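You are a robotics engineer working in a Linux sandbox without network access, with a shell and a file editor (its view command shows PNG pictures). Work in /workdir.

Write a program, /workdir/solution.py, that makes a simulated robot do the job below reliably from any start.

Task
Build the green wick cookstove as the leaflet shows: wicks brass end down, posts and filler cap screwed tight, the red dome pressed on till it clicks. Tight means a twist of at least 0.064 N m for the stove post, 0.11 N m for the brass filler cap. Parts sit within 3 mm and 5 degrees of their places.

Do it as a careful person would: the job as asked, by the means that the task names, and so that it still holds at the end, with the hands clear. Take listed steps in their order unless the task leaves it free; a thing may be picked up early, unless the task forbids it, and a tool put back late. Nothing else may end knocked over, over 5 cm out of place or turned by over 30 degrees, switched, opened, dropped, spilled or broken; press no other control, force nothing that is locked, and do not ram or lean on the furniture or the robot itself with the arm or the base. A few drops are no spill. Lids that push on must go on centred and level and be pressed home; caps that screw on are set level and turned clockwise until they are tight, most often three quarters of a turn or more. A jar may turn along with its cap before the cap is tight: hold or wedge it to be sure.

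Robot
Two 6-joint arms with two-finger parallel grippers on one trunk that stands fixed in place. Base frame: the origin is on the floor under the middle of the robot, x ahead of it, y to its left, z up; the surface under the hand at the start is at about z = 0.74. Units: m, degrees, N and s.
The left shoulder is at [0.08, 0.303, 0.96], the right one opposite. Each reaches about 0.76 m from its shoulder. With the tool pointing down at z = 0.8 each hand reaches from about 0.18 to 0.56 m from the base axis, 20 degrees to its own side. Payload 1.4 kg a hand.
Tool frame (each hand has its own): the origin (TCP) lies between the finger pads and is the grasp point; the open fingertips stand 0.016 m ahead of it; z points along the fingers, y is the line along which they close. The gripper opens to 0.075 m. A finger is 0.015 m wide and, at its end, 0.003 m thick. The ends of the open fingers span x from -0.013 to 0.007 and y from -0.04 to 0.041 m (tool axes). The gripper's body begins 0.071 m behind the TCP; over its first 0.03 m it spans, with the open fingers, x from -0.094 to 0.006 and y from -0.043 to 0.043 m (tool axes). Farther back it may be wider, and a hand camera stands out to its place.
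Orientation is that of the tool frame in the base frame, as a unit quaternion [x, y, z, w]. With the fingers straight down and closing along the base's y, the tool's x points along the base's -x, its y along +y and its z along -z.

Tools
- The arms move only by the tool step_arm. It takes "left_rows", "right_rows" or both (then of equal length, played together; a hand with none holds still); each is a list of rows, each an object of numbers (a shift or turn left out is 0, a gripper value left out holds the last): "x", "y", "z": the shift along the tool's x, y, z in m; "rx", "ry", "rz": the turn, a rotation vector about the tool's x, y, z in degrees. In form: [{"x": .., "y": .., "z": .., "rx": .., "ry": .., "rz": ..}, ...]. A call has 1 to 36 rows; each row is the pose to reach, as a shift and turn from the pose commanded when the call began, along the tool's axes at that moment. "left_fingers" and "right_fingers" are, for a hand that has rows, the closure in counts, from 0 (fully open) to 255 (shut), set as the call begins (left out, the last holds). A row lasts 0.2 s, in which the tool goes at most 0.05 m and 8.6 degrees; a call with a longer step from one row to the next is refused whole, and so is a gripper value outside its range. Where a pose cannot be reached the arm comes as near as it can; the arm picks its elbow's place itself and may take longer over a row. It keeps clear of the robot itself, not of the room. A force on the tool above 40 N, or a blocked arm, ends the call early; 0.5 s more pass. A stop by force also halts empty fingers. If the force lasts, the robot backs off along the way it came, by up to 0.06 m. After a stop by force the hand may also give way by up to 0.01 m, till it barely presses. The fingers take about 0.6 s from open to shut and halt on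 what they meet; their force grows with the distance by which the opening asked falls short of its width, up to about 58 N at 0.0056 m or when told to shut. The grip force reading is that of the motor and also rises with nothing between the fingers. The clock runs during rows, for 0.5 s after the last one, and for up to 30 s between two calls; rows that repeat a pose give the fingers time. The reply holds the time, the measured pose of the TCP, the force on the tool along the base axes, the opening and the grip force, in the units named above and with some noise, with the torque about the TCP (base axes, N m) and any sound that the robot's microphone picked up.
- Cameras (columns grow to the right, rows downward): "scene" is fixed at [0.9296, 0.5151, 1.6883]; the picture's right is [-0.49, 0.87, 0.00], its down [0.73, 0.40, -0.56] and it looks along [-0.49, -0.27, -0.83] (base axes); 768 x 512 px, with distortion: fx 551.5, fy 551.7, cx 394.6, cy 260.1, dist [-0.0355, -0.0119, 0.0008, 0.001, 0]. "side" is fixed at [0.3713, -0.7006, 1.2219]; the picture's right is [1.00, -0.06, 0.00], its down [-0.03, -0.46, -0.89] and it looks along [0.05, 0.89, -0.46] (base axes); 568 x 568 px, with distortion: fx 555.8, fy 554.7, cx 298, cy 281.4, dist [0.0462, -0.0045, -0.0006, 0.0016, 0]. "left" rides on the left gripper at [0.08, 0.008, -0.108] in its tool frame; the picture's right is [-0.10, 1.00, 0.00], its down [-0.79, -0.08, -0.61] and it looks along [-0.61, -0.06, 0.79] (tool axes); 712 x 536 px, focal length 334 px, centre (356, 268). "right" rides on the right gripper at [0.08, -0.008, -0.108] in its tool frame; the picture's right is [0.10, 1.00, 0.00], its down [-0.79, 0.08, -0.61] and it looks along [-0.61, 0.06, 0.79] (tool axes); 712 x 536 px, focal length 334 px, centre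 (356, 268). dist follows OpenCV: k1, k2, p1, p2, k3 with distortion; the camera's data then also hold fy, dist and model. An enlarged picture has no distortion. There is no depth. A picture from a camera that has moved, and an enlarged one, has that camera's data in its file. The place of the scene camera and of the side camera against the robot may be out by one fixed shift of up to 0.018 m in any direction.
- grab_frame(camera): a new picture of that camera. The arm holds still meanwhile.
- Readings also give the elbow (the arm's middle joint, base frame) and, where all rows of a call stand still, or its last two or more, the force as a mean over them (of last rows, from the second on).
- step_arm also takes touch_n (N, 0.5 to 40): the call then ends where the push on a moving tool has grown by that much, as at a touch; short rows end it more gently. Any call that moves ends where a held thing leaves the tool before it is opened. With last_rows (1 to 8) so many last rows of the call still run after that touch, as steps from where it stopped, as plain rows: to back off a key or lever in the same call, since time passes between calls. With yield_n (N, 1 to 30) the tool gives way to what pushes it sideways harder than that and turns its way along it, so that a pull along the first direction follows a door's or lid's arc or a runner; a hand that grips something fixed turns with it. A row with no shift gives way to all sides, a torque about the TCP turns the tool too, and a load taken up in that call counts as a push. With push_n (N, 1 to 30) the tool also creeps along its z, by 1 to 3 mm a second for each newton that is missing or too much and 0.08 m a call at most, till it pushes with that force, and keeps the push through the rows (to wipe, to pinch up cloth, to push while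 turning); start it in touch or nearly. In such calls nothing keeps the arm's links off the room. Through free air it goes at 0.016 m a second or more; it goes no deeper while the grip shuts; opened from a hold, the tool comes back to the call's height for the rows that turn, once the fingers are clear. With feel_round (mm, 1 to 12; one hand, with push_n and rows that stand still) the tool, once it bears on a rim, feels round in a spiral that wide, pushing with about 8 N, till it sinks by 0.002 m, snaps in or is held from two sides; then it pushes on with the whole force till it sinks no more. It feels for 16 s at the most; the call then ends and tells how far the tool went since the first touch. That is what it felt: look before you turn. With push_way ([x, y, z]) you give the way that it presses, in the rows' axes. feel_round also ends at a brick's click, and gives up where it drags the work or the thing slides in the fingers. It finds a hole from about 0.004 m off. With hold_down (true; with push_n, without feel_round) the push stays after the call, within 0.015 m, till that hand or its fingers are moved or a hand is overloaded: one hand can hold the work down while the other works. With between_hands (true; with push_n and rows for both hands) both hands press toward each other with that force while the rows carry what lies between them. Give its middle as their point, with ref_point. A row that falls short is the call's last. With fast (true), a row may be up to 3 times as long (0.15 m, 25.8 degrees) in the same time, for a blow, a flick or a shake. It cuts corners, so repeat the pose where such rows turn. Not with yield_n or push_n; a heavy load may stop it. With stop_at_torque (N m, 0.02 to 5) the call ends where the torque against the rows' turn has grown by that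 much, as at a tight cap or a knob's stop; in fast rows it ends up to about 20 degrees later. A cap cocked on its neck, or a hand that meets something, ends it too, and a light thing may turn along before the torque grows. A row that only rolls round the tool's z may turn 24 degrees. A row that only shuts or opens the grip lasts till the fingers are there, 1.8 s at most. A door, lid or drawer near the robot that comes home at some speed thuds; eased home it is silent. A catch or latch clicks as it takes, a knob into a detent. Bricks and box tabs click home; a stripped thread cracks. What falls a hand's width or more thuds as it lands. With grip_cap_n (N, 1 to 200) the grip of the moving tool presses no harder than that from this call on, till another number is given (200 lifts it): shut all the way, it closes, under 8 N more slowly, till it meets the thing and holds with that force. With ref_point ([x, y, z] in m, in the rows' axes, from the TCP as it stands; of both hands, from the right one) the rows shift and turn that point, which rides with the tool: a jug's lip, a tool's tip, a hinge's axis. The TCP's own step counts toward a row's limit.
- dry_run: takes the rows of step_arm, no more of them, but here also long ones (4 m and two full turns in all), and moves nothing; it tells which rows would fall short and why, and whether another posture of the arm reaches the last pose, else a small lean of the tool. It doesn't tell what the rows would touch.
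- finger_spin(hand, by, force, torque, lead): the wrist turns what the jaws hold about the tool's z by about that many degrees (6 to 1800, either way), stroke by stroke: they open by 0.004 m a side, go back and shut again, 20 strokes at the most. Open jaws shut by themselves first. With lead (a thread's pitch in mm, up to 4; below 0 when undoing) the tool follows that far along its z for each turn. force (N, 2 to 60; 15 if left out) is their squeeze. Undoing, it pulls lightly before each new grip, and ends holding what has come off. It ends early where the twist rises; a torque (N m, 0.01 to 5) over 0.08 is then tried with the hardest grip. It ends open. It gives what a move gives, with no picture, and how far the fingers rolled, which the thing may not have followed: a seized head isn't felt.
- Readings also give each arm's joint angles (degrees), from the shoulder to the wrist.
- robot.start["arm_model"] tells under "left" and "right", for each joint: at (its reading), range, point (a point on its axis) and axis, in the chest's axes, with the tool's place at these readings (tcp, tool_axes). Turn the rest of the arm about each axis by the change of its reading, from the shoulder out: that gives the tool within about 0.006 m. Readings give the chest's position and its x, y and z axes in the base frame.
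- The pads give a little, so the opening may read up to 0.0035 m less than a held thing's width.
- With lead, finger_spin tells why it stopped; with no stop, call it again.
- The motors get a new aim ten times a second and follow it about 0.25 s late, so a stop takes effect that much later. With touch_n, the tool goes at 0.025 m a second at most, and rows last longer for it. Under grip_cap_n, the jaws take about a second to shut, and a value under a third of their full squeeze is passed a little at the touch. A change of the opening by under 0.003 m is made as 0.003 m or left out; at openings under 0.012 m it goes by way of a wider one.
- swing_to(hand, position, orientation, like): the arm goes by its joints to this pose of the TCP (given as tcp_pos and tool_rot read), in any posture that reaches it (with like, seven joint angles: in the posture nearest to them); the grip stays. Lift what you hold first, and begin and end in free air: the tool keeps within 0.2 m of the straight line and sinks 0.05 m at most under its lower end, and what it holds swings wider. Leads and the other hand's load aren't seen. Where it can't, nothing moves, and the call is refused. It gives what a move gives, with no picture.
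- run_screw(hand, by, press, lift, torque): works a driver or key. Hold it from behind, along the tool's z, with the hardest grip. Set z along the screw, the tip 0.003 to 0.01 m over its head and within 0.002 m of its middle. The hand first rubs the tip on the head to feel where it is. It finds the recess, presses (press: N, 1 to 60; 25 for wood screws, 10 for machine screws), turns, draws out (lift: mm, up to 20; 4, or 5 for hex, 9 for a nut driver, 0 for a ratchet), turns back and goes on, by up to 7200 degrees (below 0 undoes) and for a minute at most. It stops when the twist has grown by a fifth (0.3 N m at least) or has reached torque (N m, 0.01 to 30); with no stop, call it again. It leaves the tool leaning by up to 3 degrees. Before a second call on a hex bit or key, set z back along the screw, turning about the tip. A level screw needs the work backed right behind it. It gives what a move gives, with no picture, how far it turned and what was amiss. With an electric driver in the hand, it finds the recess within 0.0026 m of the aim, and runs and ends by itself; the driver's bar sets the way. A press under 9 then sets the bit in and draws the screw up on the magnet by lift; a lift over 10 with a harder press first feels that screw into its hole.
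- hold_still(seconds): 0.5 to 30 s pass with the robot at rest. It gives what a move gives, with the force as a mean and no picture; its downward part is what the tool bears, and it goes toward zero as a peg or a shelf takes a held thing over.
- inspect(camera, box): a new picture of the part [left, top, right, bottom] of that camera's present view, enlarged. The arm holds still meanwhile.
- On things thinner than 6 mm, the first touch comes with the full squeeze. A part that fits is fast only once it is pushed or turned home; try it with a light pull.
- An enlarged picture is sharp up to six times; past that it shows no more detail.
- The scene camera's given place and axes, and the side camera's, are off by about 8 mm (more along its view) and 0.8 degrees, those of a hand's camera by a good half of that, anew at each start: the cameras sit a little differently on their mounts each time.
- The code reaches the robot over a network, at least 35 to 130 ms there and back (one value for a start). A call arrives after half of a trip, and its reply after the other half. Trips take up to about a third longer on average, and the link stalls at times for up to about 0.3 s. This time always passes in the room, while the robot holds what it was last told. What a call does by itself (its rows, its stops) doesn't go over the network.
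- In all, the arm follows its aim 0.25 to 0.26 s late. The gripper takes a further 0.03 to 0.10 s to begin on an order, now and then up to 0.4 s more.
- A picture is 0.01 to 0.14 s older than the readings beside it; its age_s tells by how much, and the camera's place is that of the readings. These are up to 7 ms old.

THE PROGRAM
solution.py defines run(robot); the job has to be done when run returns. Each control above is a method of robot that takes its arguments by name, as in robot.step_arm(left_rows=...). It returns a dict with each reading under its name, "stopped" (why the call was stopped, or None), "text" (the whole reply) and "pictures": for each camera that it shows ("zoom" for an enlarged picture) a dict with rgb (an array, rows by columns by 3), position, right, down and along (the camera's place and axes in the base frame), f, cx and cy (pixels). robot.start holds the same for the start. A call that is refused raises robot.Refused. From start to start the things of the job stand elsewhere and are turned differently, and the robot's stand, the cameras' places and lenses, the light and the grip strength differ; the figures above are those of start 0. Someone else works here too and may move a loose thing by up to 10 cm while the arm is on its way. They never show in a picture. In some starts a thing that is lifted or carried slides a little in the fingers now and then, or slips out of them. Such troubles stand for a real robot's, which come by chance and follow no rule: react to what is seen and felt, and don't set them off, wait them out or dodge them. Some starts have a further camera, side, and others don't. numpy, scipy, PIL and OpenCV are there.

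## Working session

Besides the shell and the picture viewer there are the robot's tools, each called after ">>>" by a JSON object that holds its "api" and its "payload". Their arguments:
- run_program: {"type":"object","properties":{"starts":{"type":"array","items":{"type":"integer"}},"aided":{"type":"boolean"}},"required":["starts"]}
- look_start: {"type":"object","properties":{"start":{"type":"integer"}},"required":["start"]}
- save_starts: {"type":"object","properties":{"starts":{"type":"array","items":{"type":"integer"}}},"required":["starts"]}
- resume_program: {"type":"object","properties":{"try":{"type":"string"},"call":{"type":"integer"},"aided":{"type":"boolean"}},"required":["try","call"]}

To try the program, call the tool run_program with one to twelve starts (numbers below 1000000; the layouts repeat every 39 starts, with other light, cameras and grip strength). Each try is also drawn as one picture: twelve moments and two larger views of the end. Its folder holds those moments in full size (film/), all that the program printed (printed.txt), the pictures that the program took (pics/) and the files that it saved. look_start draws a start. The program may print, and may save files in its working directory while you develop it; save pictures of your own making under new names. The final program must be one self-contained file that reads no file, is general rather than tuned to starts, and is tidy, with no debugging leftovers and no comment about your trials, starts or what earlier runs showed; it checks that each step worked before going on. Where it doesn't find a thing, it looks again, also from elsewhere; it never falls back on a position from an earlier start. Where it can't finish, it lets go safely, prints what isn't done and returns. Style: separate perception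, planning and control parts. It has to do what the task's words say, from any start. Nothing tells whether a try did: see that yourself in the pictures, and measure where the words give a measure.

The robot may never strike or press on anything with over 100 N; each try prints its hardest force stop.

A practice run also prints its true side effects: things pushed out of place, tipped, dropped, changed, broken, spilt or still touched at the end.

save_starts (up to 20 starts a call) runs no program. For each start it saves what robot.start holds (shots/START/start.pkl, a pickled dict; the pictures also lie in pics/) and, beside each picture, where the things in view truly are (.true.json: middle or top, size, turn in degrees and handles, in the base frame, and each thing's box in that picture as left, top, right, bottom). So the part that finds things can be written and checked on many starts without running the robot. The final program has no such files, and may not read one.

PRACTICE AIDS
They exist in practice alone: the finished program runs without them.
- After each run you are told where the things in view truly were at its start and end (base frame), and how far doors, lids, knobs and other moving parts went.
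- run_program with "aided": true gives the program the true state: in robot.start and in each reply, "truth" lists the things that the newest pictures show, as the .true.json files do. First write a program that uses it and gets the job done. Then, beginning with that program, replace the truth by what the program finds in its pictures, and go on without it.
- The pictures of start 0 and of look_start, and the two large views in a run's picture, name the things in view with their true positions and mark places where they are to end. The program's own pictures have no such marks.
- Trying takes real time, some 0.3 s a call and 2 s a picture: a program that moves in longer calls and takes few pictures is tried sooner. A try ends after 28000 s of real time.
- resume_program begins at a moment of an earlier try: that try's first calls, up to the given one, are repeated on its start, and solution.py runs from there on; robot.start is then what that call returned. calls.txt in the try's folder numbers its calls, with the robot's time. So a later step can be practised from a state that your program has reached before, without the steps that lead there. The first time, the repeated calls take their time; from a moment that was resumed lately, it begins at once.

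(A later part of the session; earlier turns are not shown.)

```bash
cd /workdir; cat src/room.py src/planning.py src/arm.py
```

```text
from finding import *
import itertools


def balls_along(corners, radius, gap):
    """Balls (x, y, z, radius) along a chain of corners, all in mm."""
    corners = np.array(corners, float)
    points = [np.linspace(a, b, int(np.linalg.norm(b - a) / gap) + 2) for a, b in zip(corners, corners[1:])]
    return np.c_[np.concatenate(points), np.full(sum(map(len, points)), radius)] * MM


@lru_cache(maxsize=None)
def finger_balls(width):
    """Balls that outline the fingers, in the tool's axes, for an opening in whole mm."""
    chains = [([(7, 0, -13), (7, 0, 16), (-5, 0, 16), (-15, 0, 6), (-28, 0, -13)], 3), ([(7, 6.5, -13), (7, 2, 16), (-5, 2, 16), (-28, 4, -13)], 3),
              ([(7, 0, -13), (7, 0, -66)], 7), ([(7, 6.5, -13), (7, 16, -35), (7, 34, -66)], 7),
              ([(-28, 2, -13), (-36, 2, -25), (-80, 5, -66)], 7), ([(-10, 6, -13), (-20, 13, -35), (-45, 28, -66)], 7)]
    one = np.concatenate([balls_along(corners, 0, gap) for corners, gap in chains]) + [0, width * MM / 2, 0, 0]
    return np.r_[one, one * [1, -1, 1, 1]]


def body_balls():
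    """Balls that outline the gripper's rail, motor and camera, in the tool's axes."""
    chains = [balls_along([(-2, -62, z), (-2, 62, z), (-86, 45, z), (-86, -45, z), (-2, -62, z)], 9, 12) for z in (-74, -93)]
    chains += [balls_along([(-44, 0, -95), (-44, 0, -170)], 34, 20), balls_along([(-10, 0, -128), (80, 0, -128)], 12, 14)]
    return np.concatenate(chains + [balls_along([(90, -8, -121), (90, 8, -121)], 24, 20)])


BODY_BALLS = body_balls()


def carry_balls(t, balls):
    return np.c_[apply(t, balls[:, :3]), balls[:, 3]]


@lru_cache(maxsize=None)
def skin(model):
    """Balls that outline a thing, in its own axes."""
    rings = []
    for x, y, half_x, half_y, _, radius, low, high, turn in model.bulks:
        around = np.array([polar(1, a) for a in np.arange(0, 360, 360 / max(4, int(radius / 0.0016)))])
        outline = (around * radius + np.sign(around.round(6)) * (half_x, half_y)) @ rot([0, 0, turn])[:2, :2].T + (x, y)
        rings += [np.c_[outline, np.full(len(outline), z), np.zeros(len(outline))] for z in np.linspace(low, high, int((high - low) / 0.02) + 2)]
    return np.concatenate(rings)


def arm_balls(kin, t, width):
    """Balls that outline the hand, the wrist and the forearm when the tool is at t."""
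    elbow, pitch, yaw = kin.frames(kin.inverse(t)[0])[0][2:5]
    links = np.r_[np.linspace(elbow, pitch, 7), np.linspace(pitch, yaw, 3)]
    return np.r_[carry_balls(t, np.r_[finger_balls(int(np.ceil(width / MM))), BODY_BALLS]), np.c_[links, np.full(len(links), 0.045)]]


def bulks_at(model, t):
    """The room that a thing takes when it stands upright at pose t."""
    bulks = model.bulks.copy()
    bulks[:, :2] = apply(t, np.c_[bulks[:, :2], np.zeros(len(bulks))])[:, :2]
    bulks[:, 6:8] += t[2, 3]
    bulks[:, 8] += np.radians(bearing(t[:3, 0]))
    return bulks


class Room:
    """The table and whatever stands on it."""
    FAR = 0.05

    def __init__(self, many):
        self.bulks = np.concatenate([np.zeros((0, 9))] + list(many))
        self.extent = np.hypot(self.bulks[:, 2], self.bulks[:, 3]) + self.bulks[:, 5]

    def plus(self, *many):
        return Room([self.bulks, *many])

    def clearance(self, balls, table=True):
        low, high = (balls[:, :3] - balls[:, 3:]).min(axis=0) - self.FAR, (balls[:, :3] + balls[:, 3:]).max(axis=0) + self.FAR
        near = np.all((self.bulks[:, :2] + self.extent[:, None] > low[:2]) & (self.bulks[:, :2] - self.extent[:, None] < high[:2]), axis=1)
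        least = min(self.FAR, low[2] + self.FAR - TABLE) if table else self.FAR
        bulks = self.bulks[near & (self.bulks[:, 7] > low[2])]
        balls = balls[balls[:, 2] - balls[:, 3] < bulks[:, 7].max(initial=0) + self.FAR]
        if len(balls) == 0:
            return least
        x, y, half_x, half_y, bore, radius, floor, top, turn = bulks.T[:, :, None]
        dx, dy, c, s = balls[:, 0] - x, balls[:, 1] - y, np.cos(turn), np.sin(turn)
        out = np.hypot(np.maximum(np.abs(c * dx + s * dy) - half_x, 0), np.maximum(np.abs(c * dy - s * dx) - half_y, 0))
        side, over = np.maximum(out - radius, bore - out), np.maximum(floor - balls[:, 2], balls[:, 2] - top)
        distance = np.hypot(np.maximum(side, 0), np.maximum(over, 0)) + np.minimum(np.maximum(side, over), 0)
        return min(least, (distance - balls[:, 3]).min())


class Mover:
    """An arm as the planner sees it: its opening and the balls of what it carries, in the tool's axes."""

    def __init__(self, kin, error, width, load=None):
        self.kin, self.error, self.width, self.load = kin, error, width, load

    def stretch(self, t, margin=3.0):
        """How much more the arm could stretch at this pose (m); below 0 where it cannot take the pose."""
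        q, slack = self.kin.inverse(t)
        q, camera = q - self.error, apply(t, CAMERA)
        inside = np.all(q > self.kin.LOW + margin) and np.all(q < self.kin.HIGH - margin) and abs(q[0]) < 100 and q[2] < 150
        clear_of_trunk = np.linalg.norm((camera - self.kin.base)[:2]) > 0.1 + margin / 100 and camera[0] > 0.09 + margin / 50
        return slack if inside and clear_of_trunk else -1.0

    def clearance(self, room, t):
        least = room.clearance(arm_balls(self.kin, t, self.width))
        return least if self.load is None else min(least, room.clearance(carry_balls(t, self.load)))

    def passes(self, room, poses, gap, slack=0.001):
        return all(self.stretch(t) > slack for t in poses) and all(self.clearance(room, t) > gap for t in poses)

    def sweep(self, a, b):
        """Poses from a to b that swing round the shoulder."""
        spoke_a, spoke_b = a[:3, 3] - self.kin.base, b[:3, 3] - self.kin.base
        about = lambda degrees: pose(self.kin.base) @ pose(axes=rot_z(degrees)) @ pose(-self.kin.base)
        swing = wrap(bearing(spoke_b) - bearing(spoke_a))
        back = about(-swing) @ b
        count = int(max(np.linalg.norm(spoke_b - spoke_a) / 0.02, np.degrees(np.linalg.norm(offset(a, back)[3:])) / 5)) + 1
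        return [about(swing * share) @ blend(a, back, share) for share in np.arange(1, count + 1) / count]

    def drawn_in(self, t, height, pull):
        """The pose lifted to that height and drawn toward the shoulder, at least by pull and as far as reach demands."""
        inward = unit((self.kin.base - t[:3, 3]) * [1, 1, 0])
        poses = [pose(inward * d) @ raised(t, max(0.0, height - t[2, 3])) for d in pull + np.arange(0, 0.2, 0.01)]
        t = next((p for p in poses if self.kin.inverse(p)[1] > 0.008), poses[0])
        bent = max(0.0, self.kin.inverse(t)[0][3] - 78) * (self.load is None)
        return t @ pose(axes=rot([0, -np.radians(bent), 0]))

    def column(self, t, height):
        """The highest pose within reach straight above t, up to that height."""
        rises = itertools.takewhile(lambda h: self.stretch(raised(t, h)) > 0.004, np.arange(0.005, height - t[2, 3], 0.005))
        return raised(t, max(rises, default=0.0))

    def route(self, room, start, goal):
        """Poses that lead from start to goal clear of everything, or None."""
        ends = [(t[:3, 3], self.clearance(room, t)) for t in (start, goal)]
        for gap, pull in itertools.product((0.015, 0.006), (0.0, 0.06, 0.14)):
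            needed = lambda t: min(gap, *(least - 0.001 + 0.1 * np.linalg.norm(t[:3, 3] - at) for at, least in ends))
            for height in min(start[2, 3], goal[2, 3]) + np.arange(0, 0.32, 0.03):
                stops = [start, self.column(start, height), self.drawn_in(start, height, pull),
                         self.drawn_in(goal, height, pull), self.column(goal, height), goal]
                poses = [t for a, b in zip(stops, stops[1:]) if not np.allclose(a, b) for t in self.sweep(a, b)] or [goal]
                if all(self.stretch(t, 0) > 0 for t in poses) and all(self.clearance(room, t) >= needed(t) for t in poses):
                    return poses
        return None

    def vantages(self, room, point, distance, lean=25, veer=0):
        """Tool poses whose camera shows the point in front of the fingers, those nearest to the wish first."""
        toward = bearing(point - self.kin.base)
        wishes = itertools.product(distance * np.array([1, 1.2, 1.45, 1.8, 2.3]), range(-5, 66, 10), range(-90, 91, 15), (20, 12, 28))
        cost = lambda w: abs(np.log(w[0] / distance)) * 3 + abs(w[1] - lean) / 25 + abs(w[2] - veer) / 35 + abs(w[3] - 20) / 12
        for far, leaning, veering, early in sorted(wishes, key=cost):
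            axes = tool_axes(toward + veering, leaning)
            ray = tool_axes(toward + veering, leaning + CAMERA_PITCH - early)[:, 2]
            t = pose(point - far * ray - axes @ CAMERA, axes)
            if self.passes(room, [t], 0.025, 0.006):
                yield t
from room import *


class Grip:
    """How a part is taken (mm, N). Each spot is a point of the part that comes to lie at the pad's point, and the fingers'
    heading there. The part stands in its place once it has sunk by depth, and looks the same after any of the turns."""

    def __init__(self, spots, thickness, opening, force, depth, pad=(0, 0, 0), turns=range(0, 360, 10)):
        self.spots, self.force, self.turns, self.pad = spots, force, turns, np.array(pad) * MM
        self.thickness, self.opening, self.depth = thickness * MM, opening * MM, depth * MM

    def holds(self, lean):
        """The tool's poses in the part's axes."""
        return [pose(np.array(point) * MM - axes @ self.pad, axes) for *point, heading in self.spots for axes in [tool_axes(heading, lean)]]


TIP = (1.5, 0, 10)
GRIPS = {DOME: Grip([(0, 0, 11.5, 0)], 21, 34, 58, 8, TIP),
         CAP: Grip([(0, 0, 11.5, 0)], 28.2, 40, 25, 11, TIP),
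         WICK: Grip([(0, 0, 62, 0)], 7.8, 20, 15, 46, (0, 0, 6)),
         INNER: Grip([(0, 0, 57, 0)], 57.4, 70, 20, 35, (0, 0, 6)),
         SPREADER: Grip([(0, 0, 20.5, 0)], 13.8, 28, 25, 8, TIP),
         OUTER: Grip([(0, side * 46, 70, 0) for side in (1, -1)], 1.5, 16, 40, 35, (0, 0, 6)),
         POST: Grip([(0, 0, 120, 0)], 14, 28, 25, 10.5),
         SHIELD: Grip([(0, side * 59.2, 85, 0) for side in (1, -1)], 1.5, 16, 40, 85, (0, 0, 6)),
         RING: Grip([(*polar(54, FINS[0]), 15, FINS[0] + way) for way in (0, 180)], 4.6, 22, 58, 14, TIP, (0, 120, 240))}


def turned(t, degrees):
    """The pose turned about its own upright axis."""
    return t @ pose(axes=rot_z(degrees))


class Reach:
    """Judges where one arm can hold things, among what stands in the room. Costs are infinite for what cannot be done."""
    BEST_LEAN = 17

    def __init__(self, kin, error, room):
        self.kin, self.error, self.room = kin, error, room

    def strain(self, t, rise):
        """The cost of the arm's posture at t and that much above it."""
        mover = Mover(self.kin, self.error, 0)
        slack = min(mover.stretch(t), mover.stretch(raised(t, rise)))
        if slack < 0.003:
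            return np.inf
        q = self.kin.inverse(t)[0]
        return (0.012 / slack) ** 2 / 4 + (q[5] / 55) ** 2 + (q[4] / 40) ** 2

    def crowding(self, t, rise, opening):
        """The cost of what stands near the hand at t and on its way up from there."""
        mover = Mover(self.kin, self.error, opening)
        if mover.clearance(self.room, t) < 0.5 * MM:
            return np.inf
        least = min(mover.clearance(self.room, raised(t, h)) for h in np.arange(0.005, rise + 0.02, 0.02))
        return np.inf if least < 1.5 * MM else (4 * MM / least) ** 2

    def best(self, poses, rise, opening):
        """The least cost among the poses, and that pose."""
        best = np.inf, None
        for strain, t in sorted(((self.strain(t, rise), t) for t in poses), key=lambda option: option[0]):
            if strain >= best[0]:
                break
            best = min(best, (strain + self.crowding(t, rise, opening), t), key=lambda option: option[0])
        return best

    def at(self, part, hold, grip, rise):
        """The least cost of having that hold on a part at that pose, and the tool's pose."""
        return self.best([turned(part, turn) @ hold for turn in grip.turns], rise, grip.opening)

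    def carry(self, grip, stations):
        """The cheapest hold that serves at all stations (a part's pose and the rise from it): the cost and the tool's poses."""
        best = np.inf, None
        for lean in sorted(range(0, 56, 4), key=lambda lean: abs(lean - self.BEST_LEAN)):
            for hold in grip.holds(lean):
                cost, poses = ((lean - self.BEST_LEAN) / 18) ** 2, []
                for part, rise in stations:
                    more, t = self.at(part, hold, grip, rise) if cost < best[0] else (np.inf, None)
                    cost, poses = cost + more, poses + [t]
                best = min(best, (cost, poses), key=lambda option: option[0])
        return best

    def stroke(self, part, hold, opening, most=120):
        """The widest turn about a standing part's axis that the hold allows: the turns at its start and at its clockwise end."""
        turns = np.arange(-180, 180, 5) + wrap(bearing(part[:3, 3] - self.kin.base) + 90 - bearing((part @ hold)[:3, 1]))
        free = [self.strain(t, 0.005) < 5 and self.crowding(t, 0, opening) < 2 for turn in turns for t in [turned(part, turn) @ hold]]
        runs = [list(run) for ok, run in itertools.groupby(range(len(turns)), free.__getitem__) if ok]
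        run = turns[max(runs, key=len)] if runs else turns[36:37]
        spare = max(0, run[-1] - run[0] - most) / 2
        return run[-1] - spare, run[0] + spare
from planning import *


class Arm:
    """Moves one arm. Poses are where the tool truly is, as far as that is known, unless they are called commands."""
    OPEN = 0.075
    STIFFNESS = np.array([300.0, 240.0, 200.0, 35.0, 14.0, 9.0])

    def __init__(self, robot, side, belief):
        self.robot, self.side, self.belief, self.kin = robot, side, belief, Kinematics(side)
        self.mount = self.kin.camera_mount()
        self.command = Picture(robot.start['pictures'][side]).given @ inv(self.mount)
        self.tool = belief.enrol(Tool(self.kin, self.kin.inverse(self.command)[0]), np.diag(np.r_[Tool.LASTING, Tool.PASSING] ** 2))
        self.camera = belief.enrol(Frame(self.mount, self.tool), spread(4.5, 0.4))
        self.load = self.watching = None
        self.take(robot.start)

    def take(self, reply):
        value = lambda name: reply[f'{self.side}_{name}']
        self.reads(pose(value('tcp_pos'), self.kin.forward(self.kin.from_readings(value('joint angles')))[:3, :3]))
        self.width, self.force, self.torque = value('grip_width'), np.array(value('wrist_force')), np.array(value('ft_torque'))
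        self.stopped, self.text = reply.get('stopped'), reply.get('text', '')

    def reads(self, t):
        self.read = t
        self.belief.moved(self.tool, self.kin.inverse(t)[0])

    @property
    def pose(self):
        return self.tool.pose

    def mover(self, width=None, load=None):
        return Mover(self.kin, self.tool.lasting, self.width if width is None else width, load)

    def as_read(self, t):
        """The pose that the readings give when the tool truly is at t."""
        return self.kin.forward(self.kin.inverse(t)[0] - self.tool.error)

    def play(self, commands, opening=None, **options):
        """One call that takes the tool through these commands. Tells whether it ran to its end."""
        steps = [offset(self.command, t) * [1, 1, 1, *np.degrees([1, 1, 1])] for t in commands]
        options[f'{self.side}_rows'] = [dict(zip(('x', 'y', 'z', 'rx', 'ry', 'rz'), map(float, step))) for step in steps]
        if opening is not None:
            options[f'{self.side}_fingers'] = int(round(255 * (1 - min(opening, self.OPEN) / self.OPEN)))
        self.take(self.robot.step_arm(**options))
        whole = not self.stopped and 'out of reach' not in self.text
        self.command = commands[-1] if whole and 'push_n' not in options else self.read
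        return whole

    def follow(self, commands, pace=0.04, swing=7.0, rest=0, opening=None, **options):
        """Goes along the commands in rows of at most that many metres and degrees."""
        stops = [self.command] + list(commands)
        steps = [offset(a, b) for a, b in zip(stops, stops[1:])]
        marks = np.cumsum([0] + [max(np.linalg.norm(s[:3]) / pace, np.degrees(np.linalg.norm(s[3:])) / swing, 1e-6) for s in steps])
        count = int(np.ceil(marks[-1]))
        places = np.interp(marks[-1] * np.arange(1, count + 1) / count, marks, np.arange(len(stops)))
        rows = [blend(stops[k], stops[k + 1], place - k) for place in places for k in [min(int(place), len(steps) - 1)]] + stops[-1:] * rest
        return all(self.play(rows[k:k + 36], opening, **options) for k in range(0, len(rows), 36))

    def go(self, *targets, **options):
        return self.follow([self.as_read(t) for t in targets], **options)

    def shift(self, a, b):
        """The command that moves the joints as they differ between poses a and b."""
        q = [self.kin.inverse(t)[0] for t in (self.command, a, b)]
        return self.kin.forward(q[0] + q[2] - q[1])

    def settle(self, target, point=(0, 0, 0), within=0.5 * MM, tries=8):
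        """Works the tool against the joints' friction till that point of it is where the target has it."""
        for _ in range(tries):
            miss = apply(target, point) - apply(self.pose, point)
            if np.hypot(*miss[:2]) < within and abs(miss[2]) < 2 * within:
                return True
            self.play([blend(self.command, self.shift(self.pose, target), 0.8)])
        return False

    def loaded(self, t, point, force):
        """The command under which the tool, held at t, puts that force on a point in the base frame."""
        q = self.kin.inverse(t)[0]
        points, axes, _ = self.kin.frames(q)
        return self.kin.forward(q - self.tool.error + np.degrees(np.cross(axes, point - points) @ force / self.STIFFNESS))

    def grip(self, opening, force=200.0, rest=3):
        self.play([self.command] * rest, opening, grip_cap_n=force)

    def picture(self, box=None):
        """The hand camera's picture, or that part of it enlarged."""
        if box is None:
            picture = Picture(self.robot.grab_frame(camera=self.side)['pictures'][self.side])
        else:
            picture = Picture(self.robot.inspect(camera=self.side, box=[int(v) for v in box])['pictures']['zoom'])
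        self.reads(picture.given @ inv(self.mount))
        return picture
```

```bash
cd /workdir; cat src/eyes.py src/work.py src/fitter.py
```

```text
from arm import *

ROAM = (np.array([0.15, -0.6]), np.array([0.92, 0.88]))
STANDING = spread([6, 6, 0.5], [0.1, 0.1, 3])
GOOD_FIT = 0.5


def fit_floor(t, model):
    """The error that stays in any fit: a little every way, and more along the line of sight."""
    ray = inv(t)[:3, 3]
    return spread(0.05, 0.04) + block_diag(np.outer(ray, ray) * (0.06 * MM / max(model.radius, model.height / 2)) ** 2, np.zeros((3, 3)))


class Eyes:
    """Takes pictures with the hand cameras, finds things in them and keeps the belief up to date."""

    def __init__(self, robot, belief, arms):
        self.robot, self.belief, self.arms, self.things = robot, belief, arms, []
        self.lenses = {arm: Picture(robot.start['pictures'][arm.side]) for arm in arms}

    def add(self, model, local, covariance, parent=None):
        thing = self.belief.enrol(Thing(model, local, parent), covariance)
        self.things.append(thing)
        return thing

    def view(self, arm, points=None):
        """A picture from the hand camera, enlarged round those points if they are given."""
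        box, lens = None, self.lenses[arm]
        if points is not None:
            pixels = np.clip(lens.pixels(apply(inv(arm.camera.pose), points)), 0, lens.size)
            low, high = pixels.min(axis=0) - 10, pixels.max(axis=0) + 10
            half = lens.size / 2 * max(1 / 5, *((high - low) / lens.size))
            if half[0] < 0.4 * lens.size[0]:
                middle = np.clip((low + high) / 2, half, lens.size - half)
                box = np.r_[middle - half, middle + half]
        picture = arm.picture(box)
        back = inv(arm.camera.pose)
        return View(picture, arm.camera.pose, [(hand_solids(round(a.width / MM)), back @ a.pose) for a in self.arms
                                               if a is arm or apply(back @ a.pose, (0, 0, -0.05))[2] > 0.12], arm.camera)

    def screens(self, view, model, t, apart=()):
        """The bodies that may hide a thing at pose t, in the camera's axes."""
        back = inv(view.camera)
        spot = lambda m, p: (apply(back @ p, m.middle), np.hypot(m.radius, m.height / 2))
        middle, size = spot(model, t)

        def in_line(other):
            at, reach = spot(other.model, other.pose)
            share = np.clip(at @ middle / (middle @ middle), 0, 1)
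            return np.linalg.norm(at - share * middle) < reach + share * size

        return view.screens + [(o.model.solids, back @ o.pose) for o in self.things if o not in apart and in_line(o)]

    def fit(self, view, thing):
        t, covariance = self.belief.relative(thing, view.frame)
        return match(view.picture, thing.model.solids, t, covariance + spread(0.3, 0.1), self.screens(view, thing.model, thing.pose, [thing]))

    def observe(self, view, thing):
        """Measures the thing in a picture just taken. Tells whether it was where it should be."""
        fit = self.fit(view, thing)
        debug('observe', thing, view, fit)
        if fit.score > GOOD_FIT:
            self.belief.sight(view.frame, thing, fit, fit_floor(fit.pose, thing.model))
        return fit.score > GOOD_FIT

    def observe_fingers(self, view, arm):
        """Measures where the camera sits on the hand from the outline of the wide open fingers."""
        t, covariance = self.belief.relative(arm.tool, arm.camera)
        fit = match(view.picture, finger_outlines(arm.OPEN), t, covariance + spread(0.5, 0.2))
        debug('fingers', None, view, fit)
        if fit.score > 0.7:
            self.belief.sight(arm.camera, arm.tool, fit, spread(0.4, 0.5))
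        return fit.score > 0.7

    def appraise(self, view, model, t, covariance, apart=()):
        """The score and the base frame pose of the best fit near t, with the thing's turn worked out."""
        others = self.screens(view, model, t, apart)
        fit = match(view.picture, model.body + stock_solids(model), inv(view.camera) @ t, covariance, others)
        if model.details and fit.score > 0.3:
            turns = best_turns(view.picture, model.details, fit.pose, range(0, 360 if model is TANK else 120, 3), others + [(model.body, fit.pose)])
            fit = max((match(view.picture, model.solids, fit.pose @ pose(axes=rot_z(turn)), spread(2, [0.5, 0.5, 2]), others) for turn in turns[:2]),
                      key=lambda f: f.score)
        return fit.score * min(1.0, fit.count / 14), view.camera @ fit.pose

    def search(self, views, model, low=ROAM[0], high=ROAM[1], apart=(), covariance=spread([5, 5, 3], [0.5, 0.5, 3])):
        """Where on the table the pictures show such a thing, or None. Places that other things take are passed over."""
        taken = Room(bulks_at(o.model, o.pose) for o in self.things if o not in apart)
        core = skin(model) * [0.7, 0.7, 1, 1]
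        offers = sorted(((likeness, t, view) for view in views for likeness, t in propose(view, MARKS[model], low, high)
                         if likeness > 0.15 and taken.clearance(carry_balls(t, core), table=False) > 0), key=lambda offer: -offer[0])
        rated = [(score * likeness ** 0.5, score, t) for likeness, start, view in offers[:5] for score, t in [self.appraise(view, model, start, covariance, apart)]]
        debug('search', model, offers[:5], rated)
        merit, score, t = max(rated, key=lambda r: r[0], default=(0, 0, None))
        return pose([t[0, 3], t[1, 3], TABLE], rot_z(bearing(t[:3, 0]))) if score > GOOD_FIT and merit > 0.3 else None
from eyes import *


class Trouble(Exception):
    """A step cannot be done as things stand."""


class Cell:
    """The robot at its table: moves the arms clear of all that is known, and looks for things."""
    LOOSE = (SHIELD, RING, WICK_BLOCK, POST_BLOCK, OUTER, INNER, SPREADER, DOME, CAP)

    def __init__(self, robot):
        self.robot, self.belief = robot, Belief()
        self.arms = [Arm(robot, side, self.belief) for side in ('left', 'right')]
        self.eyes = Eyes(robot, self.belief, self.arms)
        self.named, self.surveyed = {}, False

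    def partner(self, arm):
        return self.arms[arm is self.arms[0]]

    def room(self, apart=(), arm=None):
        """All that stands on the table but those things, and for an arm the other arm."""
        many = [bulks_at(o.model, o.pose) for o in self.eyes.things if o not in apart and not any(o is a.load for a in self.arms)]
        if not self.surveyed:
            many.append([bulk(0, 0, 1e3 * TABLE + 170, (550, 150), half=(350, 800))])
        if arm is not None:
            other = self.partner(arm)
            balls = arm_balls(other.kin, other.pose, other.width)[::6] / MM
            many.append([bulk(r + 30, z - r - 30, 2e3, (x, y)) for x, y, z, r in balls])
        return Room(many)

    def mover(self, arm, width=None):
        return arm.mover(width, None if arm.load is None else carry_balls(arm.load.local, skin(arm.load.model)))

    def travel(self, arm, goal, opening=None, insist=True):
        """Takes the hand to the goal, if need be after parking the other arm. Tells whether it got there."""
        mover = self.mover(arm, max(arm.width, opening or 0))
        poses = mover.route(self.room(arm=arm), arm.pose, goal)
        if poses is None and insist and self.park(self.partner(arm)):
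            poses = mover.route(self.room(arm=arm), arm.pose, goal)
        debug('travel', arm, goal, poses, self)
        arm.watching = None
        return poses is not None and arm.go(*poses, opening=opening, rest=1)

    def park(self, arm):
        side = arm.kin.sign
        return self.travel(arm, pose([0.27, 0.56 * side, 1.06], tool_axes(45 * side, 30)), insist=False)

    def face(self, arm, point, distance, **wish):
        """Takes the hand to where its camera shows the point."""
        places = self.mover(arm).vantages(self.room(arm=arm), point, distance, **wish)
        return any(self.travel(arm, t, insist=False) for t in itertools.islice(places, 6))

    def overview(self, arm, stands):
        """Pictures of the table from high up, each with the joint angles it was taken at."""
        shots = []
        for x, y, z, heading, lean in stands:
            if self.travel(arm, pose([x, y * arm.kin.sign, z], tool_axes(heading * arm.kin.sign, lean))):
                shots.append((self.eyes.view(arm), arm, arm.tool.q))
        return shots

    def learn_arm(self, arm, tank):
        """Looks at the tank from several sides, which tells the errors of the arm's joints."""
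        seen, fingers = 0, False
        for distance, lean, veer in ((0.26, 20, 0), (0.22, 15, 60), (0.30, 45, 15), (0.22, 15, -60), (0.34, 5, 0), (0.26, 35, -30), (0.26, 35, 30)):
            if seen < 4 and self.face(arm, apply(tank.pose, TANK.middle), distance, lean=lean, veer=veer):
                view = self.eyes.view(arm)
                fingers = fingers or self.eyes.observe_fingers(view, arm)
                if seen == 0 and arm is self.arms[0]:
                    score, t = self.eyes.appraise(view, TANK, tank.pose, spread(20, 2.5), [tank])
                    tank.correct(np.radians([0, 0, 0, 0, 0, wrap(bearing(t[:3, 0]) - bearing(tank.pose[:3, 0]))]))
                seen += self.eyes.observe(view, tank)
        if seen < 3:
            raise Trouble('the tank does not show clearly')

    def survey(self):
        """Finds the tank, learns both arms on it and then finds all the parts."""
        left, right = self.arms
        shots = self.overview(right, [(0.32, 0.14, 1.02, -10, 7), (0.38, 0.22, 1.08, -10, 26)])
        self.park(right)
        shots += self.overview(left, [(0.32, 0.48, 1.02, 10, 7), (0.40, 0.42, 1.08, 5, 26), (0.34, 0.16, 1.02, -10, 9)])
        place = self.eyes.search([view for view, _, _ in shots], TANK, covariance=spread(15, 2.5))
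        if place is None:
            raise Trouble('the tank is not to be seen')
        tank = self.named[TANK] = self.eyes.add(TANK, place, spread([25, 25, 0.5], [0.1, 0.1, 5]))
        self.learn_arm(left, tank)
        self.park(left)
        self.learn_arm(right, tank)
        for view, arm, q in shots:
            view.camera = arm.kin.forward(q + arm.tool.lasting) @ arm.camera.local
        for model in self.LOOSE:
            place = self.eyes.search([view for view, _, _ in shots], model)
            if place is not None:
                thing = self.named[model] = self.eyes.add(model, place, STANDING)
                part, holes = STOCK.get(model, (None, ()))
                for at in holes:
                    self.named.setdefault(part, []).append(self.eyes.add(part, pose(np.r_[at, HOLE_FLOOR] * MM), spread([0.4, 0.4, 0.2], [0.6, 0.6, 0.1]), thing))
        self.surveyed = True
from work import *

HELD = spread(1.2, [1.5, 1.5, 0.1])


class Fitter:
    """Picks parts up and brings them to their seats."""

    def __init__(self, cell):
        self.cell, self.eyes, self.belief = cell, cell.eyes, cell.belief
        self.tank = cell.named[TANK]

    def reach(self, arm, apart):
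        return Reach(arm.kin, arm.tool.lasting, self.cell.room(apart))

    def look(self, arm, things, points=None):
        view = self.eyes.view(arm, points)
        return [self.eyes.observe(view, thing) for thing in things]

    def pick(self, part, seat):
        grip = GRIPS[part.model]
        rise = 0.03 + (0.027 if part.parent else 0)
        stations = [(part.pose, rise), (self.tank.pose @ seat, grip.depth + 0.02)]
        (cost, poses), arm = min(((self.reach(arm, [part]).carry(grip, stations), arm) for arm in self.cell.arms), key=lambda o: o[0][0])
        debug('plan', part.model.name, arm.side, round(cost, 2), [(round(np.degrees(np.arccos(-t[2, 2]))), round(bearing(t[:3, 1]) - 90)) for t in poses])
        hold = inv(part.pose) @ poses[0]
        above = part.model.height - hold[2, 3] + 0.016
        things = [part] if part.parent is None else [part.parent, part]
        if not self.cell.travel(arm, raised(part.pose @ hold, above + 0.03), opening=max(grip.opening, 0.05)):
            raise Trouble('no way')
        self.look(arm, things, carry_balls(things[0].pose, skin(things[0].model))[:, :3])
        arm.go(raised(part.pose @ hold, above + 0.003), pace=0.02)
        self.look(arm, [part], carry_balls(part.pose, skin(part.model))[:, :3])
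        target = pose(part.pose[:3, 3], rot_z(bearing(part.pose[:3, 0]))) @ hold
        arm.go(raised(target, above), opening=grip.opening, rest=2)
        arm.go(target, pace=0.008)
        arm.settle(target, within=0.7 * MM)
        debug('arm', 'at grip', arm, target)
        arm.grip(0, grip.force, 6)
        debug('arm', 'gripped', arm, target)
        self.belief.attach(part, arm.tool)
        self.belief.loosen(part, HELD)
        arm.load = part
        arm.follow([arm.shift(arm.pose, raised(arm.pose, rise))], pace=0.008)
        self.look(arm, [part], carry_balls(part.pose, skin(part.model))[:, :3])
        debug('held', offset(inv(hold), part.local) * U)
        return arm

    def over(self, arm, seat, turn, height):
        """The tool's pose that has its load that high over the seat."""
        return raised(turned(self.tank.pose @ seat, turn) @ inv(arm.load.local), height)

    def line_up(self, arm, seat, marks=()):
        part, partner = arm.load, self.cell.partner(arm)
        grip = GRIPS[part.model]
        place = self.tank.pose @ seat
        cost, t = self.reach(arm, [part]).at(place, inv(part.local), grip, grip.depth + 0.02)
        turn = bearing((inv(place) @ t @ part.local)[:3, 0])
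        if not self.cell.travel(arm, self.over(arm, seat, turn, grip.depth + 0.02)):
            raise Trouble('no way')
        mouth = place[:3, 3] + grip.depth * UP
        if partner.watching is None or np.linalg.norm(partner.watching - mouth) > 0.08:
            partner.watching = mouth if self.cell.face(partner, mouth + 0.02 * UP, 0.32, lean=35) else None
        things = [self.tank, *marks, part]
        outline = lambda thing: carry_balls(thing.pose, skin(thing.model))[:, :3]
        for eye in (arm, partner):
            self.look(eye, things, np.r_[outline(part), outline(self.tank)])
        debug('doubt', np.sqrt(np.diag(self.belief.relative(part, self.tank)[1])) * U)
        target = self.over(arm, seat, turn, grip.depth + 0.004)
        arm.go(target, pace=0.006)
        arm.settle(target, part.local[:3, 3])
        for eye in (arm, partner):
            self.look(eye, things, np.r_[outline(part), mouth + 0.03 * np.r_[np.eye(3), -np.eye(3)]])
        debug('doubt', np.sqrt(np.diag(self.belief.relative(part, self.tank)[1])) * U)
        arm.settle(self.over(arm, seat, turn, grip.depth + 0.003), part.local[:3, 3])
        return turn

    def miss(self, part, seat):
        return offset(turned(self.tank.pose @ seat, bearing((inv(self.tank.pose @ seat) @ part.pose)[:3, 0])), part.pose)

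    def let_go(self, arm, seat):
        part = arm.load
        grip = GRIPS[part.model]
        arm.follow([arm.as_read(arm.pose)])
        self.belief.reset(part, turned(seat, bearing((inv(self.tank.pose @ seat) @ part.pose)[:3, 0])), self.tank, spread([1, 1, 3], [1.5, 1.5, 1]))
        arm.load = None
        arm.grip(grip.opening, rest=3)
        arm.go(raised(arm.pose, part.model.height - (inv(part.pose) @ arm.pose)[2, 3] + 0.03), pace=0.012)
        for eye in (arm, self.cell.partner(arm)):
            self.look(eye, [self.tank, part], np.r_[carry_balls(part.pose, skin(part.model))[:, :3], part.pose[:3, 3] + 0.04 * np.r_[np.eye(3), -np.eye(3)]])
        debug('seated', part.model.name, self.miss(part, seat) * U)
```

```bash
cd /workdir; cat src/devrec.py src/exp0.py src/exp6.py src/exp7.py src/exp8.py src/exp9.py src/exp10.py src/exp11.py; cat lg.py dv.py t15.py
```

```text
import pickle as _pickle, time as _time, traceback as _tb
np.set_printoptions(precision=2, suppress=True, linewidth=220)
U = np.r_[[1e3] * 3, [57.3] * 3]
REC = None
_DEV = open('dev.txt', 'w')


def dev(*a):
    print(*a, file=_DEV, flush=True)


class Recorder:
    """Development only: logs every call."""
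    def __init__(self, robot):
        global REC
        REC = self
        self._r = robot
        self.start = robot.start
        self.Refused = robot.Refused
        self.log = []
        self.n = 0
        self.truth = robot.start.get('truth', [])

    def __getattr__(self, name):
        if name.startswith('_'): raise AttributeError(name)
        f = getattr(self._r, name)
        def call(**kw):
            r = f(**kw)
            self.n += 1
            self.truth = r.get('truth', self.truth)
            self.log.append((name, kw, {k: v for k, v in r.items() if k != 'pictures'},
                             {c: {k: v for k, v in p.items() if k != 'rgb'} for c, p in r.get('pictures', {}).items()}))
            return r
        return call

    def note(self, tag, data):
        self.log.append(('note', tag, data, None))

    def save(self):
        with open('log.pkl', 'wb') as f:
            _pickle.dump(self.log, f)


def extra(A):
    return [l for l in A.text.split('\n') if not l.startswith(('left_', 'right_', 'chest', 'clock', 'left joints', 'right joints'))]


def debug(tag, *a):
    n = '[%d %.0f]' % (REC.n, _time.process_time()) if REC else ''
    if tag == 'observe':
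        thing, view, fit = a
        t = inv(view.camera) @ thing.pose
        dev(n, 'obs', thing.model.name, 'f%.0f' % view.picture.f, 'score %.2f n%d' % (fit.score, fit.count), offset(t, fit.pose) * U)
        if REC: REC.note('observe', dict(n=REC.n, name=thing.model.name, expect=t, fit=fit.pose, score=fit.score, camera=view.camera, screens=[s[1] for s in view.screens]))
    elif tag == 'fingers':
        dev(n, 'fingers %.2f' % a[2].score, a[2].pose[:3, 3] * 1e3)
    elif tag == 'search':
        dev(n, 'search', a[0].name, ' | '.join('%.2f %.2f (%.0f %.0f)' % (o[0], r[1], *r[2][:2, 3] * 1e3) for o, r in zip(a[1], a[2])))
    elif tag == 'travel':
        if a[2] is None:
            dev(n, 'NO ROUTE', a[0].side, a[0].pose[:3, 3], a[1][:3, 3])
            if REC: checkpoint('noroute', (a[3], a[0], a[1]), 'nr_')
    elif tag == 'arm':
        A, t = a[1], a[2] if len(a) > 2 else None
        dev(n, a[0], 'w%.1f' % (A.width * 1e3), 'F', A.force, 'T', A.torque, '' if t is None else np.r_[A.pose[:3, 3] - t[:3, 3], rotvec(A.pose[:3, :3] @ t[:3, :3].T)] * U, A.stopped or '', extra(A) or '')
    else:
        dev(n, tag, *a)


def checkpoint(name, state, stem='ck_'):
    """Development only: saves the program's state, to resume from this call."""
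    class P(_pickle.Pickler):
        def persistent_id(self, o):
            if o is REC: return 'robot'
            if isinstance(o, Model): return 'model:' + o.name
            if isinstance(o, Grip): return 'grip:' + next(m.name for m, g in GRIPS.items() if g is o)
            if isinstance(o, type) and globals().get(o.__name__) is o and o.__module__ == Cell.__module__: return 'class:' + o.__name__
    with open(stem + '%d.pkl' % REC.n, 'wb') as f: P(f).dump((REC.n, state))
    dev('CHECKPOINT', name, REC.n)


def restore(path):
    models = {m.name: m for m in globals().values() if isinstance(m, Model)}
    class Un(_pickle.Unpickler):
        def persistent_load(self, k):
            return REC if k == 'robot' else models[k[6:]] if k[:6] == 'model:' else GRIPS[models[k[5:]]] if k[:5] == 'grip:' else globals()[k[6:]]
    n, state = Un(open(path, 'rb')).load()
    if REC: REC.n = n
    return state
def seat_at(at, z):
    return pose(np.r_[at, z] * MM)


def rel(F, arm, seat, tag):
    dev(tag, 'miss', np.r_[(arm.load.pose[:3, 3] - (F.tank.pose @ seat)[:3, 3]), F.miss(arm.load, seat)[3:5]] * U[:5], 'F', arm.force, 'T', arm.torque,
          'lead', arm.kin.inverse(arm.command)[0] - arm.tool.q, 'w%.1f' % (arm.width * 1e3), arm.stopped or '', extra(arm) or '')



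def truth(*keys):
    return [(t['name'], t['centre'], t['yaw'], t['tilt']) for t in REC.truth if any(k in t['name'] for k in keys)]


def run(robot):
    robot = Recorder(robot)
    try:
        test(robot)
    except Exception:
        _tb.print_exc(file=__import__('sys').stdout)
    finally:
        robot.save()


def put(F, part, seat, marks=(), keep=False):
    arm = F.pick(part, seat)
    turn = F.line_up(arm, seat, marks)
    d = GRIPS[part.model].depth * 1e3
    rel(F, arm, seat, 'start')
    for h in [d - 5] * int(d > 10) + [4] * int(d > 20) + [-1, -5]:
        arm.go(F.over(arm, seat, turn, h * MM), pace=0.004); rel(F, arm, seat, '%.0f' % h)
        if F.miss(part, seat)[2] > (h + 5) * MM: break
    if not keep:
        F.let_go(arm, seat)
        checkpoint(part.model.name, F)
    return arm, turn
def seat_at(at, z):
    return pose(np.r_[at, z] * MM)


def rel(F, arm, seat, tag):
    print(tag, 'miss', np.r_[(arm.load.pose[:3, 3] - (F.tank.pose @ seat)[:3, 3]), F.miss(arm.load, seat)[3:5]] * U[:5], 'F', arm.force, 'T', arm.torque,
          'lead', arm.kin.inverse(arm.command)[0] - arm.tool.q, 'w%.1f' % (arm.width * 1e3), arm.stopped or '', extra(arm) or '')


def run(robot):
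    robot = Recorder(robot)
    try:
        F = restore('/workdir/runs/011_start0/ck_28.pkl'); cell = F.cell
        seat = seat_at(PEG, 56.3)
        arm = F.pick(cell.named[DOME], seat)
        turn = F.line_up(arm, seat)
        checkpoint('dome lined up', (F, arm, turn))
        rel(F, arm, seat, 'start')
        for h in (8, 5, 2, 0):
            arm.go(F.over(arm, seat, turn, h * MM), pace=0.003); rel(F, arm, seat, h)
        t = F.over(arm, seat, turn, 0)
        for f in (5, 10, 15, 20, 25, 30):
            arm.follow([arm.loaded(t, arm.load.pose[:3, 3], -f * UP)], pace=0.004, rest=2); rel(F, arm, seat, 'f%d' % f)
            if extra(arm): break
        F.look(cell.partner(arm), [F.tank, arm.load], t[:3, 3] + 0.04 * np.r_[np.eye(3), -np.eye(3)])
        F.let_go(arm, seat)
        checkpoint('dome', F)
    except Exception:
        _tb.print_exc(file=__import__('sys').stdout)
    finally:
        robot.save()
def test(robot):
    F = restore('/workdir/runs/012_start0/ck_72.pkl'); cell = F.cell
    seat = seat_at(NECK, 56.3); part = cell.named[CAP]
    arm = F.pick(part, seat)
    turn = F.line_up(arm, seat)
    checkpoint('cap lined up', (F, arm, turn))
    rel(F, arm, seat, 'start')
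    for h in (10, 7, 4, 1, -2):
        arm.go(F.over(arm, seat, turn, h * MM), pace=0.003); rel(F, arm, seat, h)
    partner = cell.partner(arm)
    near = (F.tank.pose @ seat)[:3, 3] + 0.025 * np.r_[np.eye(3), -np.eye(3)]
    F.look(arm, [F.tank, part], near)
    h = F.miss(part, seat)[2]
    a, b = F.reach(arm, [part]).stroke(raised(F.tank.pose @ seat, h), inv(part.local), GRIPS[CAP].opening)
    dev('stroke', turn, a, b)
    total = 0
    for k in range(7):
        for t in np.arange(turn - 10, b - 1, -15):
            arm.follow([arm.loaded(F.over(arm, seat, t, h), part.pose[:3, 3], -3 * UP)])
            total += 15
            rel(F, arm, seat, 'turn %d' % total)
            if abs(arm.torque[2]) > 0.3: break
        tight = abs(arm.torque[2]) > 0.3
        arm.follow([arm.as_read(arm.pose)]); h = F.miss(part, seat)[2]
        F.look(arm, [F.tank, part], near); dev(truth('cap', 'tank'))
        if tight: break
        arm.grip(GRIPS[CAP].opening)
        arm.go(*[F.over(arm, seat, x, h) for x in np.linspace(t, a, 12)])
        arm.settle(F.over(arm, seat, a, h), within=0.8 * MM)
        arm.grip(0, 25, 5); turn = a
    F.let_go(arm, seat); dev(truth('cap', 'tank'))
    checkpoint('cap', F)
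def test(robot):
    F = restore('/workdir/runs/013_start0/ck_184.pkl'); cell = F.cell
    seat = seat_at(NECK, 58.5); part = cell.named[CAP]; grip = GRIPS[CAP]; opening = 0.036
    place = F.tank.pose @ seat
    opts = []
    for arm in cell.arms:
        for lean in range(16, 50, 4):
            hold = grip.holds(lean)[0]
            a, b = F.reach(arm, [part]).stroke(place, hold, opening)
            opts.append((a - b, lean, arm.side, arm, hold, a, b))
    dev([(o[2][0], o[1], round(o[0])) for o in opts])
    _, lean, _, arm, hold, a, b = max(opts, key=lambda o: o[0] - o[1] / 2)
    cell.park(cell.partner(arm))
    at = lambda t: turned(F.tank.pose @ seat, t) @ hold
    cell.travel(arm, raised(at((a + b) / 2), 0.03), opening=opening)
    F.look(arm, [F.tank, part])
    arm.go(at((a + b) / 2), pace=0.008)
    total = 0; now = (a + b) / 2; hits = 0
    for k in range(20):
        arm.go(*[at(x) for x in np.linspace(now, a, 10)])
        arm.settle(at(a), within=0.8 * MM, tries=3)
        arm.grip(0, 25, 5)
        q = arm.pose
        arm.follow([arm.loaded(at(x), place[:3, 3], -2 * UP) for x in np.linspace(a, b, 12)], swing=5, stop_at_torque=0.15)
        d = -np.degrees(rotvec(arm.pose[:3, :3] @ q[:3, :3].T)[2]); now = a - d; total += d
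        debug('arm', 'turned %.0f total %.0f' % (d, total), arm, at(now))
        hits += bool(arm.stopped)
        arm.follow([arm.as_read(arm.pose)], opening=opening, rest=2)
        if hits > 1: break
    arm.go(raised(at(now), 0.04), pace=0.01)
    F.look(arm, [F.tank, part]); dev(F.miss(part, seat) * U)
    checkpoint('cap', F)
def test(robot):
    F = restore('/workdir/runs/014_start0/ck_214.pkl'); cell = F.cell
    L = cell.arms[0]
    for a in cell.arms: a.watching = None
    wicks = sorted(cell.named[WICK], key=lambda w: np.linalg.norm(w.pose[:2, 3] - L.kin.base[:2]))
    seats = sorted([seat_at(at, 61) for at in TUBES], key=lambda s: -np.linalg.norm((F.tank.pose @ s)[:2, 3] - L.kin.base[:2]))
    for part, seat in list(zip(wicks, seats))[:2]:
        arm = F.pick(part, seat)
        turn = F.line_up(arm, seat)
        checkpoint('wick lined up', (F, arm, turn, seat))
        rel(F, arm, seat, 'start')
        for h in (39, 35, 30, 22, 14, 8, 2, -4, -10):
            arm.go(F.over(arm, seat, turn, h * MM), pace=0.003); rel(F, arm, seat, h)
            if F.miss(part, seat)[2] > (h + 5) * MM: break
        F.look(arm, [F.tank, part])
        F.let_go(arm, seat); dev(truth('wick', 'tank'))
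        checkpoint('wick', F)
def test(robot):
    F = restore('/workdir/runs/015_start0/ck_297.pkl'); cell = F.cell
    L = cell.arms[0]
    wicks = sorted([w for w in cell.named[WICK] if w.parent is not F.tank], key=lambda w: np.linalg.norm(w.pose[:2, 3] - L.kin.base[:2]))
    seats = sorted([seat_at(at, 55) for at in TUBES], key=lambda s: -np.linalg.norm((F.tank.pose @ s)[:2, 3] - L.kin.base[:2]))[2:]
    for part, seat in zip(wicks, seats):
        put(F, part, seat)
    put(F, cell.named[INNER], seat_at((0, 0), 95))
    put(F, cell.named[SPREADER], seat_at((0, 0), 152), [cell.named[INNER]])
    put(F, cell.named[OUTER], seat_at((0, 0), 95))
def test(robot):
    F = restore('/workdir/runs/016_start0/ck_545.pkl'); cell = F.cell
    put(F, cell.named[SPREADER], seat_at((0, 0), 152), [cell.named[INNER]])
    put(F, cell.named[OUTER], seat_at((0, 0), 95))
    R = cell.arms[1]
    posts = sorted(cell.named[POST], key=lambda w: np.linalg.norm(w.pose[:2, 3] - R.kin.base[:2]))
    seats = sorted([seat_at(at, 56.3) for at in STUDS], key=lambda s: np.linalg.norm((F.tank.pose @ s)[:2, 3] - R.kin.base[:2]))
    arm, turn = put(F, posts[0], seats[0], keep=True)
    checkpoint('post on', (F, arm, turn, seats[0]))
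    for eye in cell.arms: F.look(eye, [F.tank, posts[0]], np.r_[carry_balls(posts[0].pose, skin(POST))[:, :3], carry_balls(F.tank.pose, skin(TANK))[:, :3]])
    rel(F, arm, seats[0], 'seen')
import sys,pickle,numpy as np
np.set_printoptions(precision=3,suppress=True,linewidth=200)
log=pickle.load(open(sys.argv[1]+'/log.pkl','rb')); a,b=(int(sys.argv[2]),int(sys.argv[3])) if len(sys.argv)>3 else (0,1e9)
n=0
for name,kw,r,p in log:
    if name=='note': continue
    n+=1
    if a<=n<=b:
        s='left' if 'left_rows' in kw or kw.get('hand')=='left' else 'right'
        if p: print(n,name,kw); continue
        print(n,name,s,len(kw.get(s+'_rows',[])),{k:v for k,v in kw.items() if 'rows' not in k},r['clock'],r[s+'_tcp_pos'],r[s+'_grip_width'],r[s+'_grasp_force'],r[s+'_wrist_force'],r[s+'_ft_torque'],r['stopped'] or '',[l for l in r['text'].split('\n') if not l.startswith(('left_','right_','chest','clock','left joints','right joints'))] or '')
import sys; sys.path.insert(0,'/workdir/src')
import json,glob,pickle,cv2,numpy as np
from PIL import Image
from kin import *
np.set_printoptions(precision=4,suppress=True,linewidth=200)
def loadpic(f):
    d=json.load(open(f.replace('.png','.json'))); d['rgb']=np.array(Image.open(f).convert('RGB')); return d
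def campose(d):
    A=np.array([d['right'],d['down'],d['along']]).T; u,_,v=np.linalg.svd(A); return pose(d['position'],u@v)
def proj(d,T,P):
    c=apply(inv(T),P); return c[...,:2]/c[...,2:]*d['f']+[d['cx'],d['cy']]
def holes(rgb):
    g=rgb.astype(np.float32); v=g.max(2)
    brass=((g[...,0]-g[...,2])>0.5*g[...,0])&(g[...,0]>70)
    n,lab,st,ce=cv2.connectedComponentsWithStats((v<50).astype(np.uint8))
    out=[]
    for i in range(1,n):
        if 15<st[i,4]<3000:
            m=(lab==i).astype(np.uint8); ring=cv2.dilate(m,np.ones((5,5)))>cv2.dilate(m,np.ones((3,3)))
            if brass[ring].mean()>0.4: out.append((*ce[i],st[i,4]))
    return np.array(out)
def views(run):
    """(tag, side, q, picture) of each full hand picture of a survey"""
    log=pickle.load(open(run+'/log.pkl','rb')); out=[]
    files={}
    for f in glob.glob(run+'/pics/*.json'):
        d=json.load(open(f)); files[(tuple(d['position']),tuple(d['along']),d['f'],d['cx'],d['age_s'])]=f.replace('.json','.png')
    tag=None
    for name,kw,r,p in log:
        if name=='note':
            if kw=='view': tag=r
            continue
        if 'left_tcp_pos' in r: last=r
        for c,d in p.items():
            f=files.get((tuple(d['position']),tuple(d['along']),d['f'],d['cx'],d['age_s']))
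            out.append(dict(tag=tag,cam=kw.get('camera'),kind=c,r=last,file=f,d=d))
    return out
from vision import *
def draw(pic,items,scale=1,rgb=None):
    im=cv2.resize(pic.rgb if rgb is None else rgb,None,fx=scale,fy=scale,interpolation=cv2.INTER_CUBIC)
    cols=[(255,0,255),(0,255,255),(255,255,0),(255,0,0)]
    for k,e in enumerate(items):
        for u in pic.pixels(e.point)*scale:
            im[min(int(u[1]),im.shape[0]-1),min(int(u[0]),im.shape[1]-1)]=cols[k%4]
            if scale>1: cv2.circle(im,(int(u[0]),int(u[1])),1,cols[k%4],-1)
    return im
from mont import mont
def observed(run,name=None):
    """observe notes of a run, each with its picture file"""
    log=pickle.load(open(run+'/log.pkl','rb')); files={}; out=[]
    for f in glob.glob(run+'/pics/*.json'):
        d=json.load(open(f)); files[(tuple(d['position']),tuple(d['along']),d['f'],d['cx'],d['age_s'])]=f.replace('.json','.png')
    for n,k,r,p in log:
        if p:
            d=list(p.values())[0]; f=files.get((tuple(d['position']),tuple(d['along']),d['f'],d['cx'],d['age_s']))
        if n=='note' and k=='observe' and name in(None,r['name']): out.append(dict(r,file=f))
    return out
from dv import *
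from parts import *
def truth(i):
    d=json.load(open(f'shots/{i}/pics/000_scene.true.json')); d=d if isinstance(d,list) else d['things']
    for c in ('side','left','right'):
        e=json.load(open(f'shots/{i}/pics/000_{c}.true.json')); e=e if isinstance(e,list) else e['things']
        d+=[t for t in e if not any(u['centre']==t['centre'] for u in d)]
    T={}
    for t in d: T.setdefault(t['name'],[]).append(pose([*t['centre'][:2],.74],rot_z(t['yaw'])))
    o={k:T[n][0] for k,n in dict(tank='green stove tank',inner='inner burner sleeve',outer='outer burner sleeve',shield='green heat shield',spreader='flame spreader',ring='black pot ring').items() if n in T}
    w=T['stove wick']; o['wicks']=pose(np.mean([x[:3,3] for x in w],0),w[0][:3,:3]); o['nw']=len(w)
    o['posts']=T.get('stove post',[])
    return o
def circ(r,z,n=16): a=np.arange(n)*2*np.pi/n; return np.c_[r*np.cos(a),r*np.sin(a),0*a+z]*MM
if __name__=='__main__':
    S={}; cams={}
    for i in range(39):
        st=pickle.load(open(f'shots/{i}/start.pkl','rb')); p=Picture(st['pictures']['scene']); o=truth(i)
        t=inv(p.given)@o['tank']; f=max((refine(p,TANK.solids,s,spread(15,1),blur=(3,2,1.5,1,.7)) for s in slide(p,TANK.solids,t,25,keep=2)),key=lambda f:f.score)
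        C=pose(axes=rot(np.cross(unit(t[:3,3]),unit(f.pose[:3,3]))))@inv(p.given); cams[i]=inv(C)
        X,Y=np.meshgrid(np.arange(.42,.75,.01),np.arange(-.2,.5,.01)); u=p.pixels(apply(C,np.stack([X,Y,0*X+.74],-1))); tab=np.median(p.sample(u)[p.inside(u)],0)
        def col(T,P):
            c=np.log((p.sample(p.pixels(apply(C@T,P)))+8)/(tab+8)); return np.c_[c.mean(1),c[:,0]-c[:,1],c[:,2]-c[:,1]]
        A=dict(green=col(o['tank'],circ(100,45)),tray=col(o['tank'],circ(50,98)),shield=col(o['shield'],circ(59,47)),inner=col(o['inner'],circ(28,35)),outer=col(o['outer'],circ(46,40)),spreader=col(o['spreader'],circ(20,9)),
               wood=col(o['wicks'],np.array([(x,y,30) for x in(-66,-36,0,36,66) for y in(-32,0,32)])*MM),table=col(o['spreader'],circ(42,0)))
        if 'ring' in o: A['ring']=col(o['ring'],circ(85,3))
        for k,v in A.items(): S.setdefault(k,[]).append(v)
        if i%6==0: print(i,round(f.score,2),tab,o['nw'],len(o['posts']))
    pickle.dump(cams,open('v/scenecams.pkl','wb'))
    for k,v in S.items():
        m=np.array([np.median(x,0) for x in v]); a=np.concatenate(v); print(k,len(v),'med range',m.min(0).round(2),m.max(0).round(2),'pts 10/90',np.percentile(a,10,0).round(2),np.percentile(a,90,0).round(2))
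```

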